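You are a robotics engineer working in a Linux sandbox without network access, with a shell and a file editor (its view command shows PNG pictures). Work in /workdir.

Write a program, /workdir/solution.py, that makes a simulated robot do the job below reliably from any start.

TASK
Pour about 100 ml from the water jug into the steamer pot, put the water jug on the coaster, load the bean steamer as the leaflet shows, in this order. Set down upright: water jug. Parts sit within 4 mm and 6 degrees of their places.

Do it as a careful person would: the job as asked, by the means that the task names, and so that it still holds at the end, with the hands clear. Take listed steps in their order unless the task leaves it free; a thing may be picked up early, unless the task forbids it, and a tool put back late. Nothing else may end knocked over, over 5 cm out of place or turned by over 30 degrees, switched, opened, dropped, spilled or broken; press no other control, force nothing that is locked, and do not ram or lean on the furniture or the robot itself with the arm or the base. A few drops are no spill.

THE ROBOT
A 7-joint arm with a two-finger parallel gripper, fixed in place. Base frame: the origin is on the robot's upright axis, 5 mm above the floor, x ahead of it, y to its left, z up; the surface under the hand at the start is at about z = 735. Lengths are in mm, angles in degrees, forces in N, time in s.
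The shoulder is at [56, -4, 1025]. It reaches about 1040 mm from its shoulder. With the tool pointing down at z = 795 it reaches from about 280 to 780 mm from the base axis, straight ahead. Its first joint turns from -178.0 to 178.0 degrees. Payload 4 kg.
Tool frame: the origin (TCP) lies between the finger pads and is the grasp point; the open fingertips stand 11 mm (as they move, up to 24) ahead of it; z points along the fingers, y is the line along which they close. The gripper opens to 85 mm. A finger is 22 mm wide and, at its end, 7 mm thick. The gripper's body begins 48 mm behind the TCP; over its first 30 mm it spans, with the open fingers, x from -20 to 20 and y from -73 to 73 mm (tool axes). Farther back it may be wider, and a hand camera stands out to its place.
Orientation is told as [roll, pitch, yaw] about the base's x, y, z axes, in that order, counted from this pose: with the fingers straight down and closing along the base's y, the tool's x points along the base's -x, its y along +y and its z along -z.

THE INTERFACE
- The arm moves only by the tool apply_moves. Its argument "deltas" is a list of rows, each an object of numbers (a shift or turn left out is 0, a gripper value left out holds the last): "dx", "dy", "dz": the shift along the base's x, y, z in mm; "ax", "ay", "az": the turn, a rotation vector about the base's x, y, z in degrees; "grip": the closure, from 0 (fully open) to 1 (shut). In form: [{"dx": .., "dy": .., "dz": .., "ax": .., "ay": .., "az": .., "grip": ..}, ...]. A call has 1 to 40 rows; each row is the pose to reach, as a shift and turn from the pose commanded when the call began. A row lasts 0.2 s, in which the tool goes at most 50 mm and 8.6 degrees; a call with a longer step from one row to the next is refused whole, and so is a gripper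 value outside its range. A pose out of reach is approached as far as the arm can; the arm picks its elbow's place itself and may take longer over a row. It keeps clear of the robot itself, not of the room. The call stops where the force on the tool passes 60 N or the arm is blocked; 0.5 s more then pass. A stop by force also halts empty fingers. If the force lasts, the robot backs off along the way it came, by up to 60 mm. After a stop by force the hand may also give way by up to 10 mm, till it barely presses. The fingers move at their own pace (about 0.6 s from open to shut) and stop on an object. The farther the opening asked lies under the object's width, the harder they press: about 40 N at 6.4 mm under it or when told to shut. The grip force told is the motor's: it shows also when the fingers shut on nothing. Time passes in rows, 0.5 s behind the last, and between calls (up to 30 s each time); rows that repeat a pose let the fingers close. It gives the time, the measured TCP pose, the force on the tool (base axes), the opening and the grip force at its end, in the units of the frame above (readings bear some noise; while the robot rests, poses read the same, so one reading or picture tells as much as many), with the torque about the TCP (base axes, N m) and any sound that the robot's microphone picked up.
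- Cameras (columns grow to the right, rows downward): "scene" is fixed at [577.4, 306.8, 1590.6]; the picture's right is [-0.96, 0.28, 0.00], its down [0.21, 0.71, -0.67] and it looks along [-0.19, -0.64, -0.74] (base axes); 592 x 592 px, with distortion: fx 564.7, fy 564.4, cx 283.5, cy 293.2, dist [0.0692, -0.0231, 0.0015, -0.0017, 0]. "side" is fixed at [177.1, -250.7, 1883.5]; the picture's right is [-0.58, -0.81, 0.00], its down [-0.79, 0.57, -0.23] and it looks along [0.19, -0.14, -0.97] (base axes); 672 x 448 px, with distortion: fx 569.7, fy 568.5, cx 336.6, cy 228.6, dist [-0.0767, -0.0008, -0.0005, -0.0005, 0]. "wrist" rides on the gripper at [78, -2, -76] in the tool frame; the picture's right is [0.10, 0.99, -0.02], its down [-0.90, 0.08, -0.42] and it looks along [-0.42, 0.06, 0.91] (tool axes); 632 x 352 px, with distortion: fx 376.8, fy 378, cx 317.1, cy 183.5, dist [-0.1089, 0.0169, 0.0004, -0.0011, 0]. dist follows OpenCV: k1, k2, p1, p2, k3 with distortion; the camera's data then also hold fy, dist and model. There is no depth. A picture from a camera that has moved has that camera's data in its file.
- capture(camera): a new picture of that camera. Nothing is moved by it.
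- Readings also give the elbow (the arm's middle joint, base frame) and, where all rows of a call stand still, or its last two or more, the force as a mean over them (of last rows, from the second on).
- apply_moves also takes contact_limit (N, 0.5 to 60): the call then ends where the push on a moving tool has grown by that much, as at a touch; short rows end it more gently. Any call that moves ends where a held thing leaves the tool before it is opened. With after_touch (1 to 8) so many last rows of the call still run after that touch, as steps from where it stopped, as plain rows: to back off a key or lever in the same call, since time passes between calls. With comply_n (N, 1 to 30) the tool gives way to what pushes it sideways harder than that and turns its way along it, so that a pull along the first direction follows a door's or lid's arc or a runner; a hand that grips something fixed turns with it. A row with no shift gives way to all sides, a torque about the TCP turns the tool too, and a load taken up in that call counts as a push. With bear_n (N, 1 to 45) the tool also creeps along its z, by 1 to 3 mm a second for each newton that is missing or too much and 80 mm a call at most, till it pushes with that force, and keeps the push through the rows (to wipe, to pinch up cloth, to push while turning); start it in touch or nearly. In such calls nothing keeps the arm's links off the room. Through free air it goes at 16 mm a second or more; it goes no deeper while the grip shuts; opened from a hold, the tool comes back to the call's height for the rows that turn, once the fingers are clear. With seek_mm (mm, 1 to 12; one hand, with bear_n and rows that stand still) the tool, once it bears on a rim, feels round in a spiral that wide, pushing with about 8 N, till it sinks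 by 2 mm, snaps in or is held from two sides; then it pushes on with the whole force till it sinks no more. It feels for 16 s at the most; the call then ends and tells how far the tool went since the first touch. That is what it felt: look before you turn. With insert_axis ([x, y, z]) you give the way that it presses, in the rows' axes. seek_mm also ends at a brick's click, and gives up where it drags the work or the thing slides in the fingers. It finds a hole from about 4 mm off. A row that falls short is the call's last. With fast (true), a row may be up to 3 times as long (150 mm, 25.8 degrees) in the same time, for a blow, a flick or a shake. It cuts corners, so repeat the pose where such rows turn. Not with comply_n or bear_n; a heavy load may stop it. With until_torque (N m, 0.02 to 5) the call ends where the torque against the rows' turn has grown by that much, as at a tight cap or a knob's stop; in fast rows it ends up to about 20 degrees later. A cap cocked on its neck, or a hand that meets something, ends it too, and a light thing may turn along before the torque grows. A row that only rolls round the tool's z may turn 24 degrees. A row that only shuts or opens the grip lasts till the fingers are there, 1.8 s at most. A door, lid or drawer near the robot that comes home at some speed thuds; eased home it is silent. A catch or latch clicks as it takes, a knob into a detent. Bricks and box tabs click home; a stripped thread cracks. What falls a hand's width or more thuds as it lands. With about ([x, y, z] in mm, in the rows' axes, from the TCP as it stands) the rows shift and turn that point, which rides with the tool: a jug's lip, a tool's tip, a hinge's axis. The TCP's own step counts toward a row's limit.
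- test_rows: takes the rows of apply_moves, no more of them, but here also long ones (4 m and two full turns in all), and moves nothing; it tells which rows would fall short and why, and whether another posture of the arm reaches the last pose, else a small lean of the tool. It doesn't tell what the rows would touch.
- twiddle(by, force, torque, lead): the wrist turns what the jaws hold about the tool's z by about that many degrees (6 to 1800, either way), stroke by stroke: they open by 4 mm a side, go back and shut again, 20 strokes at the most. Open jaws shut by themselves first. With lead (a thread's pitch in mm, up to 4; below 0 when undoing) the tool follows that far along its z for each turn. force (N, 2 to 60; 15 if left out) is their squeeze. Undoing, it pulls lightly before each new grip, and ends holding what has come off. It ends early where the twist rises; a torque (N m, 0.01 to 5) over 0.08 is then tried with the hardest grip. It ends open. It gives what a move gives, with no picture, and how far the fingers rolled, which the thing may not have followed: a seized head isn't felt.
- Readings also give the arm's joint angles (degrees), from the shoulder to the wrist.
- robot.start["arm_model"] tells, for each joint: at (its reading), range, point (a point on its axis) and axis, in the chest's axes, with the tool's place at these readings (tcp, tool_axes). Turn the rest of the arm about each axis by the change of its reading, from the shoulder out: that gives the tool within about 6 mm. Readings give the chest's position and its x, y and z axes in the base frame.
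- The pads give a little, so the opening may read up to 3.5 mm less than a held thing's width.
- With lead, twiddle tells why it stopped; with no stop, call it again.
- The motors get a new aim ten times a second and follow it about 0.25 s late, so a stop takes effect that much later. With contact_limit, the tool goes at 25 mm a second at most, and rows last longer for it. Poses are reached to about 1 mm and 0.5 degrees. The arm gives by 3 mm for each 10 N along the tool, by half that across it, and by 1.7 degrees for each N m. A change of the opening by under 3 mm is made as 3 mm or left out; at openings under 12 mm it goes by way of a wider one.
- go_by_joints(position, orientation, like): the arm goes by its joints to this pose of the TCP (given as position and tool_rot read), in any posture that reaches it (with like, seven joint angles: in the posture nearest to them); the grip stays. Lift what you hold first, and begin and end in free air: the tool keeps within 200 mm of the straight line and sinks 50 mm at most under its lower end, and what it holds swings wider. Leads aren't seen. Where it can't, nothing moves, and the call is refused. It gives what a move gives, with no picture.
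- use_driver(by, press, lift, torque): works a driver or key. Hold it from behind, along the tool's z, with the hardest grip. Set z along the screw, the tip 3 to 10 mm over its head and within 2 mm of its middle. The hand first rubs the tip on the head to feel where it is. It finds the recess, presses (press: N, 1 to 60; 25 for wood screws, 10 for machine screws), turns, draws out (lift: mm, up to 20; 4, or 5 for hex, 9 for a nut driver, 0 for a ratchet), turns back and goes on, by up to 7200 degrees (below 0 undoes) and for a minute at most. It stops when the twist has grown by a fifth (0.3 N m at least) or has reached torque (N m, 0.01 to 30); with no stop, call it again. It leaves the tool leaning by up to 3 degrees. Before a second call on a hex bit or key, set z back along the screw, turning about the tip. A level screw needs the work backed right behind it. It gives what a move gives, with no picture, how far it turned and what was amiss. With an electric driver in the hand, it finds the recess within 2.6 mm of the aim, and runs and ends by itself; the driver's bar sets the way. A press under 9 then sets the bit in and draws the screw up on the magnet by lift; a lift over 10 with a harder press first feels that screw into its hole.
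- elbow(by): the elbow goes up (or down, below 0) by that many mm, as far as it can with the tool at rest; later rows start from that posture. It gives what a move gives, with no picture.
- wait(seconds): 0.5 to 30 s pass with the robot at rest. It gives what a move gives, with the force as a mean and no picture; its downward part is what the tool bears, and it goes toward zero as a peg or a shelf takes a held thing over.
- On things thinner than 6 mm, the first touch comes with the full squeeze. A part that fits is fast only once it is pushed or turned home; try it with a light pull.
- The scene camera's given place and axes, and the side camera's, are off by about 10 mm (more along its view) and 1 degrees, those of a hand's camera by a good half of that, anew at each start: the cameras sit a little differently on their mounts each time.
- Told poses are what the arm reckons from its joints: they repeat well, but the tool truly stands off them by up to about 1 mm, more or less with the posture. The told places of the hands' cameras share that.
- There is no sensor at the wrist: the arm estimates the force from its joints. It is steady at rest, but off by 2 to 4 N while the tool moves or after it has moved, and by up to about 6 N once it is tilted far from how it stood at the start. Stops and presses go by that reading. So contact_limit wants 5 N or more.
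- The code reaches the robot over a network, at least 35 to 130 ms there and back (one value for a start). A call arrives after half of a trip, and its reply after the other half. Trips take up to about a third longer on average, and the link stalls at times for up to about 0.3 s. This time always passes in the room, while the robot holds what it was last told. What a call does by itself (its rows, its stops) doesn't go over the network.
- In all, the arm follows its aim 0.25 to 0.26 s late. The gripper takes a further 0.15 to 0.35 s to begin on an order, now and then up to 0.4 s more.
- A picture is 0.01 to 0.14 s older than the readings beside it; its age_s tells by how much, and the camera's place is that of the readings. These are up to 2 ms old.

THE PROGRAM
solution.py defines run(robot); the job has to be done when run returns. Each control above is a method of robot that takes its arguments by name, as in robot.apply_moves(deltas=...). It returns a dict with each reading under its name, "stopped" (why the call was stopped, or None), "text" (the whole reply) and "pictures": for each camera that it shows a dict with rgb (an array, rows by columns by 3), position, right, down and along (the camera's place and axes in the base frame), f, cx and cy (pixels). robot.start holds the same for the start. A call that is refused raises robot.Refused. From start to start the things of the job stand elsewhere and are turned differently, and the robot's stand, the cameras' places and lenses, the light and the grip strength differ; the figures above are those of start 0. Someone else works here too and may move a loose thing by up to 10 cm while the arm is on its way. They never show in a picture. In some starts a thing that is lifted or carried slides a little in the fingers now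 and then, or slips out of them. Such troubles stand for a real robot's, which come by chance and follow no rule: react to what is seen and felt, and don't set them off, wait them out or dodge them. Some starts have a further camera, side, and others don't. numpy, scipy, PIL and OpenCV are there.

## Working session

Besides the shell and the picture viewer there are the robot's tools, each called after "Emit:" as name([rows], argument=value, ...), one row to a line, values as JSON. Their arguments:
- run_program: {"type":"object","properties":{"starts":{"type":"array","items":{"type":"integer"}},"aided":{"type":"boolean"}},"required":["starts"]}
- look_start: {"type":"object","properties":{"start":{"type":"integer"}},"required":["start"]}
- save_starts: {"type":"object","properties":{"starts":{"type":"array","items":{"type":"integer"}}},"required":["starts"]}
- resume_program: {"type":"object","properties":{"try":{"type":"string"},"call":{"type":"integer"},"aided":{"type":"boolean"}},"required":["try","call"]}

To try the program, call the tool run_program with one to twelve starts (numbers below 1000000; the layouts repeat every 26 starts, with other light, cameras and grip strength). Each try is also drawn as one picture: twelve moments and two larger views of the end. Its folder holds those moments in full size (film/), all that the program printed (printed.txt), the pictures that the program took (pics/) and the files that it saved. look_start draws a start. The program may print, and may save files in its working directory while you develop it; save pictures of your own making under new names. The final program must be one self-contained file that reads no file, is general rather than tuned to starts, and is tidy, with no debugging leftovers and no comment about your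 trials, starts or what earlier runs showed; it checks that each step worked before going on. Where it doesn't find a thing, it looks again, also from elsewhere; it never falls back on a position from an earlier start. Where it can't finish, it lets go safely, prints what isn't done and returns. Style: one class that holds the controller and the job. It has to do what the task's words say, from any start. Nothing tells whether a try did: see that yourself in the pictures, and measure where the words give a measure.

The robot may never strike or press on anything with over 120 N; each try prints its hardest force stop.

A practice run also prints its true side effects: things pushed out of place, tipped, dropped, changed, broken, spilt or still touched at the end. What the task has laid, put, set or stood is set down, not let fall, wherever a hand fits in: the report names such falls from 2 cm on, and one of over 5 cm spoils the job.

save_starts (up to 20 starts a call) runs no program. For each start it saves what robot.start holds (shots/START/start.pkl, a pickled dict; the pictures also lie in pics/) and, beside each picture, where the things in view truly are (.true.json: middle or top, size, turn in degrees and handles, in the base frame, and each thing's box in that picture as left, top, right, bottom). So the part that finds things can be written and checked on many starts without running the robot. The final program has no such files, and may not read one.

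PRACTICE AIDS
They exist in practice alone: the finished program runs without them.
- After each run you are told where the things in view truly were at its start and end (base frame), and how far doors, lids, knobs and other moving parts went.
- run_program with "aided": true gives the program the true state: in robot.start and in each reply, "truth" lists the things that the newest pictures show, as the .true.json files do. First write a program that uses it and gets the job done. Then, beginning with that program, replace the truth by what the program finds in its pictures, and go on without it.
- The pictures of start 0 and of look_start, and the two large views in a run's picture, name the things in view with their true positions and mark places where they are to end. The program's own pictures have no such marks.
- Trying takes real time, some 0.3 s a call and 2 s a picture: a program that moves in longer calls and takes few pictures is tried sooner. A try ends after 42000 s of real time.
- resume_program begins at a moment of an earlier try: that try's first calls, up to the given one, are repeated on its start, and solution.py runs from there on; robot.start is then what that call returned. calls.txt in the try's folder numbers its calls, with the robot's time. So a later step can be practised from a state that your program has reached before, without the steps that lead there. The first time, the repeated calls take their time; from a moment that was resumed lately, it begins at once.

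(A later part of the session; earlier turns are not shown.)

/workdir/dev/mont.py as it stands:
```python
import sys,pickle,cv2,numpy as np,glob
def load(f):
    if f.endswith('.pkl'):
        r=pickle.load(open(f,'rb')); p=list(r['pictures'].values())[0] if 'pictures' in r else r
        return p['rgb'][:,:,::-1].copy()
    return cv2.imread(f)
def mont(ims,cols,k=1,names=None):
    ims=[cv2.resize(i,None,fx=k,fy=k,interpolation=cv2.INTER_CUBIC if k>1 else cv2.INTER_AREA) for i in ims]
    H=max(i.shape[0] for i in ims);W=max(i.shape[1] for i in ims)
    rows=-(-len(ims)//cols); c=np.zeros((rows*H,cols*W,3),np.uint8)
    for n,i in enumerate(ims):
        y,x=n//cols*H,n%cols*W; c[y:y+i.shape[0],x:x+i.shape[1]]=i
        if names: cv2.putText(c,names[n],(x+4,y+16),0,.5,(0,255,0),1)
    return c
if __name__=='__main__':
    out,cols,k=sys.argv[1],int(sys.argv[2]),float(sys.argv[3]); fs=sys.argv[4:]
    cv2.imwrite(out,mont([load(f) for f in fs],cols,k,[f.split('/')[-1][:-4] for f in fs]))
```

View /workdir/tmp/a.png

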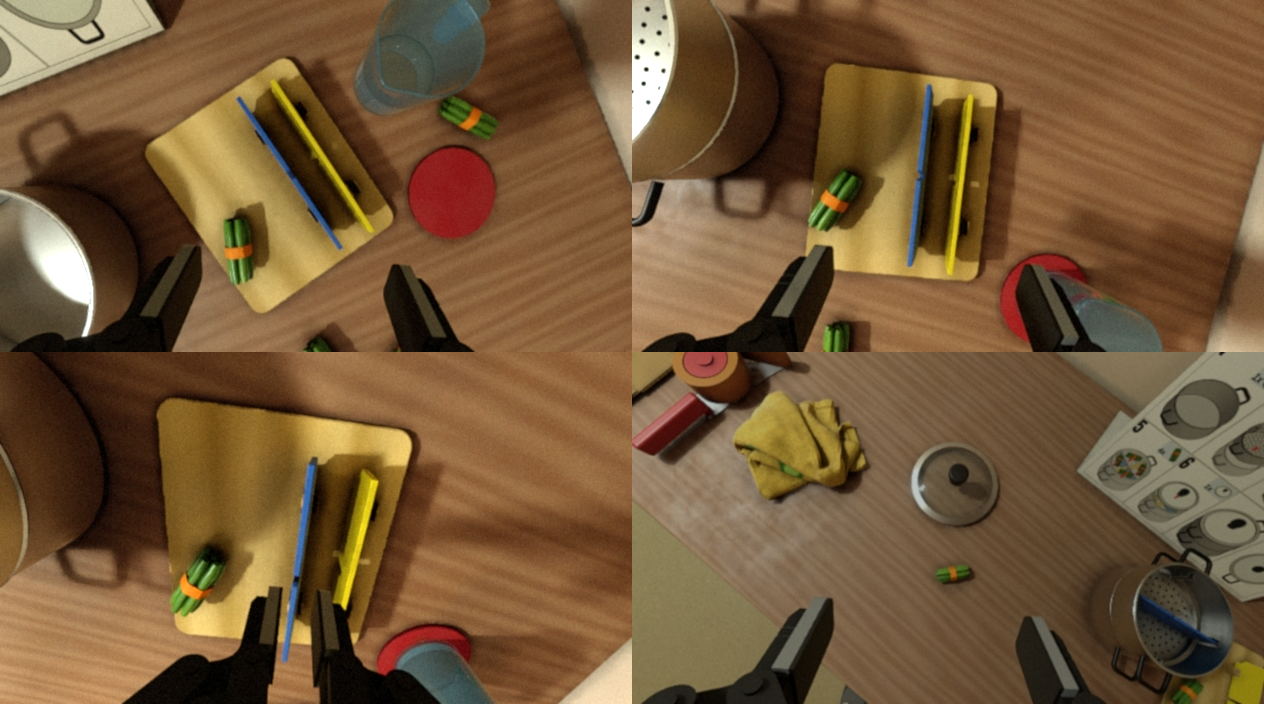

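```bash
cd /workdir && cat dev/debug.py && cat dev/lg dev/f && ls runs | tail -15 && cat dev/core.py
```

```text
import pickle,builtins,sys,traceback,os
_log=open('log.txt','w')
def log(*a): builtins.print(*a,file=_log,flush=True)
def print(*a): log('PRINT',*a); builtins.print(*a)
np.set_printoptions(precision=1,suppress=True,linewidth=220)
class Proxy:
    def __init__(s,r): s.r=r; s.start=r.start; s.Refused=r.Refused; s.n=0; s.pics=[]; s.job=None; s.truth=[]; s.before=s.taken=None
    def __getattr__(s,name):
        def call(**k):
            who='/'.join(f.name for f in traceback.extract_stack()[:-1] if hasattr(BeanSteamerJob,f.name) and f.name not in('run','attempt','follow'))
            try: r=getattr(s.r,name)(**k)
            except s.Refused as e: log('REFUSED',who,e); raise
            s.n+=1
            if name=='capture':
                s.truth=r.get('truth') or []; j=s.job
                s.pics.append(dict(who=who,cam={a:b for a,b in r['pictures'][k['camera']].items() if a!='rgb'},pose=pose_of(j.reading) if k['camera']=='wrist' else None,opening=j.opening,mount=j.mount_error,table=j.table,truth=s.truth,things={a:tuple(b) for a,b in j.things.items()},held=j.held and tuple(j.held)))
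                log(f'#{s.n} PIC{len(s.pics)}',who)
                if not j.held: s.before=s.truth
                elif s.truth and getattr(s,'before',None) and getattr(s,'taken',None):
                    p,R=pose_of(j.reading); k=s.taken.split()[-1]
                    A=[u for u in s.before if k in u['name']]; B=[u for u in s.truth if k in u['name']]
                    if A and B:
                        a=min(A,key=lambda u:np.linalg.norm(u['centre']-j.held.position)); b=min(B,key=lambda u:np.linalg.norm(u['centre']-p))
                        d=R.T@(b['centre']-p)-j.held.axes.T@(a['centre']-j.held.position)
                        log('  = INHAND','SLID' if np.linalg.norm(d)>2.6 else '',s.taken,d,'tilt',b['tilt'])
            else:
                ex={a:b for a,b in r.items() if 'sound' in a}
                log(f'#{s.n}',who,'t',r['t'],r['position'],r['tool_rot'],'F',r['force'],'w',r['grip_width'],r['grip_force'],'q',[int(x) for x in r['joint angles']],('STOP '+r['stopped']) if r['stopped'] else '',ex or '', r['text'][:300].replace('\n',' ') if 'seek_mm' in k else '')
            return r
        return call
def fmt(x):
    if isinstance(x,Sighting): return f'<{x.middle} {x.yaw:.1f} q{x.quality:.2f}>'
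    if isinstance(x,dict): return 'view'
    if isinstance(x,np.ndarray) and x.shape==(3,3): return 'R'+str(turn_vector(x))
    if isinstance(x,tuple): return '('+', '.join(map(fmt,x))+')'
    return f'{x:.2f}' if isinstance(x,float) else str(x)
def err(px,name,t):
    T=[u for u in px.truth if name.split()[-1] in u['name']]
    if not T or t is None: return ''
    u=min(T,key=lambda u:level_distance(u['centre'],t.middle));c=np.array(u['centre'])
    if 'bundle' not in name: c[2]=u['foot_top_z']['divider' in name]
    if name=='jug': c=c-11.3*heading(u['yaw'])
    return f"err {t.middle-c} {wrap(t.yaw-u['yaw'],90):.1f} tilt {u['tilt']}"
def traced(n):
    f=getattr(BeanSteamerJob,n)
    def g(s,*a,**k):
        if n=='take': s.robot.taken=a[0]
        r=f(s,*a,**k); nm=a[0] if a and isinstance(a[0],str) else ''
        log('  =',n,nm,fmt(r),err(s.robot,nm,r[0]) if n.startswith('inspect_') and nm else fmt(s.things[nm])+err(s.robot,nm,s.things[nm]) if n=='take' else ''); return r
    setattr(BeanSteamerJob,n,g)
for n in 'inspect_round inspect_basket inspect_divider inspect_bundle choose lower press free_place seen_in_hand slide_seen take lid_in_hand'.split():
    if hasattr(BeanSteamerJob,n): traced(n)
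def tracef(n):
    f=globals()[n]
    def g(*a,**k):
        r=f(*a,**k); who=sys._getframe(1).f_code.co_name
        if hasattr(BeanSteamerJob,who): log('  =',who,n,fmt(r),f'moved {r.middle-a[2]} {r.yaw-(a[3] if len(a)>3 else 0):.1f}' if n=='settle' else '')
        return r
    globals()[n]=g
for n in 'calibrate water_level water_volume settle fit_basket fit_divided_basket seen_near lean_of'.split(): tracef(n)
def run(robot):
    px=Proxy(robot); first=0
    if 'arm_model' in robot.start and robot.start['t']<1: job=BeanSteamerJob(px)
    else:
        job=BeanSteamerJob.__new__(BeanSteamerJob); first,d=pickle.loads(STATE); job.__dict__.update(d); job.robot=px; job.overview=[]
        job.things={a:Sighting(*b) for a,b in d['things'].items()}; job.held=d['held'] and Grasp(*d['held']); job.reading=robot.wait(seconds=0.5)
    px.job=job; att=job.attempt; steps=job.steps(); job.steps=lambda:steps[first:LAST]; states={}
    def attempt(what,step):
        i=[w for w,_ in steps].index(what); log('=====',i,what,'call',px.n)
        d={a:b for a,b in job.__dict__.items() if a not in('robot','overview','attempt','steps','reading')}; d['things']={a:tuple(b) for a,b in job.things.items()}; d['held']=job.held and tuple(job.held)
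        states[i]=pickle.dumps((i,d)); return att(what,step)
    job.attempt=attempt
    try: job.run()
    finally: pickle.dump((px.pics,states),open('meta.pkl','wb'))
#!/bin/bash
grep -E "${2:-^  =|=====|STOP|PRINT|REFUS}" /workdir/runs/$1/log.txt | sed -E 's/stopped in row ([0-9]+): the force on the tool changed by as much.*/touch r\1/; s/  +/ /g' | cut -c1-${3:-230}
#!/bin/bash
sed -E 's/ q \[[^]]*\]//; s/stopped in row ([0-9]+): the force on the tool changed by as much.*/touch r\1/; s/ ([a-z_]+\/)+([a-z_]+\/[a-z_]+ )/ \2/; s/  +/ /g' | cut -c1-${1:-190}
023_start90
024_start104
024_start105
024_start107
024_start108
024_start109
024_start110
024_start111
024_start114
024_start115
024_start116
024_start117
024_start118
025_start117
026_start117
from collections import namedtuple
from contextlib import suppress
from functools import partial

import cv2
import numpy as np
from scipy import ndimage, optimize
from scipy.spatial import cKDTree
from scipy.spatial.transform import Rotation

UP = np.array([0.0, 0.0, 1.0])
TOOL_DOWN = np.diag([-1.0, 1.0, -1.0])
HOLE_RINGS = ((14, 8), (26, 12), (38, 20), (50, 24), (62, 32))

JUG_HEIGHT, LIP_RADIUS = 95.0, 41.0
BUNDLE_HEIGHT, BUNDLE_RING = 11.3, 49.5
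KNOB_HEIGHT = 46.0
SIDE_PITCH = 66.0
HOVER = 60.0
PORTION = 100.0
GENTLY = {"speed": 110.0, "spin": 20.0}

Sighting = namedtuple("Sighting", "middle yaw quality")
Grasp = namedtuple("Grasp", "position axes opening squeeze width")


# ---------------------------------------------------------------- geometry

def turn(vector):
    """Rotation matrix of a rotation vector in degrees."""
    return cv2.Rodrigues(np.radians(np.asarray(vector, float)))[0]


def turn_vector(matrix):
    return Rotation.from_matrix(matrix).as_rotvec(degrees=True)


def lean_of(axes):
    return np.degrees(np.arccos(np.clip(axes[2, 2], -1, 1)))


def heading(angle):
    """Level unit vectors at these angles from the base's x."""
    angle = np.radians(angle)
    return np.stack([np.cos(angle), np.sin(angle), np.zeros_like(angle)], -1)


def bearing(vector):
    return float(np.degrees(np.arctan2(vector[1], vector[0])))


def wrap(angle, period=360.0):
    return (angle + period / 2) % period - period / 2


def at_height(point, z):
    return np.array([point[0], point[1], z], float)


def level_distance(a, b):
    return np.linalg.norm(np.asarray(a)[..., :2] - np.asarray(b)[..., :2], axis=-1)


def tool_axes(yaw, pitch=0.0, roll=0.0):
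    """Tool pointing down with its x (the camera's side) at yaw; pitch swings the fingers toward x, roll about x."""
    return turn([0, 0, yaw]) @ turn([0, -pitch, 0]) @ turn([roll, 0, 0]) @ np.diag([1.0, -1.0, -1.0])


def pose_of(reading):
    rotation = Rotation.from_euler("xyz", reading["tool_rot"], degrees=True).as_matrix()
    return np.array(reading["position"], float), rotation @ TOOL_DOWN


# ---------------------------------------------------------------- cameras

def make_view(picture, pose=None, opening=85.0):
    """A picture with its camera's data; pose and opening are the hand's, for the wrist camera."""
    rgb = np.ascontiguousarray(picture["rgb"])
    return {"rgb": rgb, "tone": np.log(cv2.GaussianBlur(rgb.astype(np.float32), (0, 0), 0.6) + 12),
            "pose": pose, "opening": opening,
            "origin": np.array(picture["position"], float),
            "axes": np.stack([picture["right"], picture["down"], picture["along"]], 1).astype(float),
            "lens": np.array([[picture["f"], 0, picture["cx"]], [0, picture.get("fy", picture["f"]), picture["cy"]],
                              [0, 0, 1.0]]),
            "dist": np.array(picture.get("dist", np.zeros(5)), float)}


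def project(view, points):
    """Pixels of base-frame points; those far outside the field come out far outside the picture."""
    local = (np.asarray(points, float) - view["origin"]) @ view["axes"]
    depth = np.maximum(local[..., 2], 1e-3)
    x, y = local[..., 0] / depth, local[..., 1] / depth
    k1, k2, p1, p2, k3 = view["dist"]
    r2 = np.minimum(x * x + y * y, 2.5)
    near = r2 < 2.5
    radial = 1 + r2 * (k1 + r2 * (k2 + r2 * k3))
    u = x * radial + near * (2 * p1 * x * y + p2 * (r2 + 2 * x * x))
    v = y * radial + near * (p1 * (r2 + 2 * y * y) + 2 * p2 * x * y)
    lens = view["lens"]
    return np.stack([u * lens[0, 0] + lens[0, 2], v * lens[1, 1] + lens[1, 2]], -1)


def camera_rays(view, pixels):
    """Unit rays through pixels, in the camera's axes."""
    flat = cv2.undistortPointsIter(np.asarray(pixels, float).reshape(-1, 1, 2), view["lens"], view["dist"],
                                   None, None, (cv2.TERM_CRITERIA_COUNT, 20, 0))[:, 0]
    rays = np.column_stack([flat, np.ones(len(flat))])
    return rays / np.linalg.norm(rays, axis=1, keepdims=True)


def on_plane(view, pixels, z):
    """Where the rays through pixels meet the level plane at z."""
    rays = camera_rays(view, pixels) @ view["axes"].T
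    return view["origin"] + rays * ((z - view["origin"][2]) / rays[:, 2])[:, None]


def sample(image, pixels):
    """Bilinear values of an image at pixels of any shape; zero outside."""
    flat = np.clip(pixels.reshape(-1, 2), -10, 5000).astype(np.float32)
    count = len(flat)
    flat = np.resize(flat, (-(-count // 1024), 1024, 2))
    values = cv2.remap(image, flat, None, cv2.INTER_LINEAR)
    return values.reshape((-1,) + image.shape[2:])[:count].reshape(pixels.shape[:-1] + image.shape[2:])


def eased(seconds):
    """Shares of a way, one to a row, that take about that long at full pace and ease in and out."""
    count = max(int(np.ceil(seconds / 0.2)), 1)
    pace = np.r_[0.33, 0.67, np.ones(max(count - 2, 0)), 0.67, 0.33] if count > 1 else np.array([0.6, 0.4])
    return np.cumsum(pace) / pace.sum()
```

```bash
cd /workdir && grep -n "=====" runs/024_start104/log.txt && awk '/===== 5/,/===== 6/' runs/024_start104/log.txt | dev/f | head -30; cat dev/off.py; cat dev/ok.py
```

```text
1:===== 0 calibrate the camera call 0
53:===== 1 find the things call 49
125:===== 2 pour the water call 95
239:===== 3 put the jug on the coaster call 172
262:===== 4 set the basket on the pot call 187
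311:===== 5 put in the blue divider call 220
360:===== 6 put in the yellow divider call 254
===== 5 put in the blue divider call 220
#221 travel/glide t 422.9 [408.1, -425.0, 950.0] [0.2, 24.2, 130.5] F [0.3, 1.0, -0.5] w 85.1 0.0 
#222 travel/sweep t 425.5 [234.7, -621.0, 948.6] [-0.1, 24.5, 150.5] F [0.6, 0.4, 0.4] w 85.1 0.0 
#223 travel/raise_elbow t 426.8 [235.2, -621.1, 949.6] [0.0, 24.5, 150.5] F [-0.1, -0.2, 0.0] w 85.1 0.1 
#224 travel/glide t 428.1 [234.3, -621.6, 898.4] [0.0, 24.5, 150.5] F [-0.7, -1.1, 0.1] w 85.1 0.1 
#225 PIC47 insert_divider/locate/inspect_divider/look/picture_from/snap
 = inspect_divider settle <[ 289.5 -623.8 782.6] 150.6 q0.70> moved [0.3 0.6 0. ] 0.6
 = inspect_divider blue divider (<[ 289.5 -623.8 782.6] 150.6 q0.70>, view) err [ 0.5 2.2 -0.4] -0.4 tilt 7
#226 travel/glide t 429.7 [235.2, -621.7, 949.7] [0.0, 24.5, 150.5] F [-0.2, 0.2, -0.9] w 85.1 0.0 
#227 travel/sweep t 431.1 [243.8, -609.2, 949.4] [0.0, 24.5, 150.5] F [-1.8, -0.3, 0.5] w 85.1 0.1 
#228 travel/glide t 432.4 [245.0, -609.0, 899.0] [0.0, 24.5, 150.5] F [-1.1, 0.5, -0.1] w 85.1 0.0 
#229 PIC48 insert_divider/locate/inspect_divider/look/picture_from/snap
 = inspect_divider settle <[ 289.6 -624. 782.6] 150.6 q0.71> moved [ 0.1 -0.2 0. ] 0.6
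 = inspect_divider blue divider (<[ 289.6 -624. 782.6] 150.6 q0.71>, view) err [ 0.6 2. -0.4] -0.4 tilt 7
 = choose blue divider (180, 0) 
#230 take/set_opening t 434.2 [244.9, -609.1, 899.5] [0.0, 24.5, 150.5] F [-1.2, 0.6, 0.0] w 16.1 0.1 
#231 travel/glide t 435.6 [244.5, -609.0, 948.9] [0.0, 24.5, 150.5] F [-0.5, -0.3, 0.3] w 16.1 0.1 
#232 travel/sweep t 437.4 [303.9, -632.6, 949.4] [-0.1, 0.1, 150.3] F [-1.4, 0.1, 0.8] w 16.1 0.0 
#233 travel/glide t 439.1 [305.0, -632.3, 848.6] [0.0, 0.0, 150.6] F [-0.2, 0.4, 1.7] w 16.1 0.0 
#234 PIC49 insert_divider/take/snap
#235 take/glide t 440.6 [304.1, -632.3, 833.7] [0.0, 0.0, 150.6] F [-0.4, 1.3, 1.3] w 16.1 0.0 
#236 feel/glide t 444.0 [305.4, -632.0, 789.0] [0.0, 0.0, 150.6] F [-1.7, -0.3, -0.5] w 16.1 0.0 
#237 take/set_opening t 445.3 [305.3, -632.0, 789.0] [0.0, 0.0, 151.1] F [-1.1, -0.5, -0.2] w 3.9 86.6 
 = take blue divider None <[ 289.6 -624. 782.6] 150.6 q0.71>err [ 0.6 2. -0.4] -0.4 tilt 7
#238 insert_divider/glide t 447.3 [304.2, -632.3, 819.1] [0.0, 0.0, 151.1] F [-0.9, 0.2, -1.4] w 3.9 86.3 
#239 travel/glide t 449.3 [305.0, -632.4, 949.1] [0.0, 0.0, 151.1] F [-0.9, -0.9, -0.3] w 3.9 86.5 
#240 travel/sweep t 453.1 [434.7, -468.7, 950.2] [0.1, -0.2, 56.6] F [-1.5, 1.2, -0.4] w 3.9 86.6 
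#241 travel/raise_elbow t 454.3 [434.5, -469.1, 950.3] [0.1, -0.3, 56.7] F [-0.8, 0.4, -0.4] w 3.9 86.8 
#242 travel/glide t 455.6 [434.9, -469.4, 919.5] [-0.1, 0.1, 56.7] F [-0.6, 0.2, 0.0] w 3.9 86.4 
#243 PIC50 insert_divider/lower_divider/snap
import sys,glob,pickle,json
sys.path.insert(0,'/workdir/dev')
exec(''.join(open(f'/workdir/dev/{n}.py').read() for n in 'core vision things grasps motion looks job'.split()))
from mont import mont
np.set_printoptions(precision=2,suppress=True,linewidth=160)
def lv(f):
    r=pickle.load(open(f,'rb')); k=list(r['pictures'])[0]
    v=make_view(r['pictures'][k],pose_of(r) if 'tool_rot' in r and k=='wrist' else None,r.get('grip_width',85)); v['truth']=r.get('truth'); v['name']=f.split('/')[-1][:-4]; v['r']=r
    return v
def tr(v,n): return [t for t in v['truth'] if n in t['name']]
def bright(im,target=110):
    im=im.astype(np.float32); return np.clip(im*target/max(np.percentile(im,70),1),0,255).astype(np.uint8)
def save(name,im): cv2.imwrite('/workdir/tmp/'+name+'.png',im[:,:,::-1] if im.ndim==3 else im)
def fix(v,x):
    w=dict(v);p,R=v['pose'];w['origin']=v['origin']+R@x[:3];w['axes']=v['axes']@turn(x[3:6]);return w
def rect(v,o,ex,ey,xr,yr,k=4,grid=10,gain=110):
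    xs=np.arange(xr[0],xr[1],1/k);ys=np.arange(yr[1],yr[0],-1/k)
    P=np.array(o,float)+xs[None,:,None]*ex+ys[:,None,None]*ey
    im=cv2.remap(v['rgb'],project(v,P).astype(np.float32),None,cv2.INTER_CUBIC);im=bright(im,gain)
    if grid:
        for x in range(-300,300,grid):
            for y in range(-300,300,grid):
                cv2.circle(im,(int((x-xr[0])*k),int((yr[1]-y)*k)),1 if x and y else 2,(255,255,0) if x%50 and y%50 else (0,255,0),-1)
    return im
RUNS=sorted(glob.glob('/workdir/runs/008*'))
def views(run,pat):
    he=np.load(run+'/he.npy')
    return [remounted(lv(f),he) for f in sorted(glob.glob(run+'/v'+pat+'.pkl'))],he[6]
X,Y=np.array([1.,0,0]),np.array([0,1.,0])
def pics(run,who=''):
    run=glob.glob('/workdir/runs/'+run)[0];M=pickle.load(open(run+'/meta.pkl','rb'))[0];F=sorted([f for f in glob.glob(run+'/pics/*.png') if '/000_' not in f],key=lambda f:int(f.split('/')[-1].split('_')[0]))[-len(M):];out=[]
    assert len(F)==len(M),(len(F),len(M))
    for i,(m,f) in enumerate(zip(M,F)):
        if not re.search(who,m['who']): continue
        v=make_view({**m['cam'],'rgb':cv2.imread(f)[:,:,::-1]},m['pose'],m['opening'])
        if m['pose'] is not None: v=remounted(v,m['mount'])
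        v.update(truth=m['truth'],name=f"{i+1} {m['who'].split('/')[0]}",table=m['table'],things={a:Sighting(*b) for a,b in m['things'].items()},held=m['held'],i=i+1);out.append(v)
    return out
def dots(im,v,P,c=(255,255,0)):
    for p in project(v,P).reshape(-1,2): cv2.circle(im,tuple(np.round(np.clip(p,-9,2000)*4).astype(int).tolist()),2,c,-1,cv2.LINE_AA,2)
    return im
import re
exec(open('/workdir/dev/off.py').read())
for run in sorted(glob.glob('/workdir/runs/'+sys.argv[1])):
    M=pickle.load(open(run+'/meta.pkl','rb'))[0];L=open(run+'/log.txt').read()
    def last(n,k=1): return next((tr(m,n) for m in M[::-1] if len(tr(m,n))>=k),[])
    try:
        P,B,D,C,J=(last(n)[0] for n in ('pot','basket','lid','coaster','jug'));c=np.array(B['centre'])
        o=[f"jug {level_distance(np.array(J['centre'])-11.3*heading(J['yaw']),C['centre']):.1f}",f"bask {level_distance(c,P['centre']):.1f}/{wrap(B['yaw']-P['yaw'],180):.0f}",f"lid {level_distance(c,D['centre']):.1f}/{D['tilt']}",'beans']
        for t in last('bundle',4):
            a=B['yaw']+45+90*np.floor((bearing(t['centre']-c)-B['yaw'])/90)
            o.append(f"{level_distance(t['centre'],c+49.5*heading(a)):.1f}/{wrap(t['yaw']-a-90,180):.0f}")
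    except Exception as e: o=[repr(e)]
    print(run.split('/')[-1],*o,'| lays',L.count('lay_bundle/snap'),'parks',L.count('park_jug/snap'),'tips',L.count('pour/snap'),'shifts',L.count('= free_place'))
```

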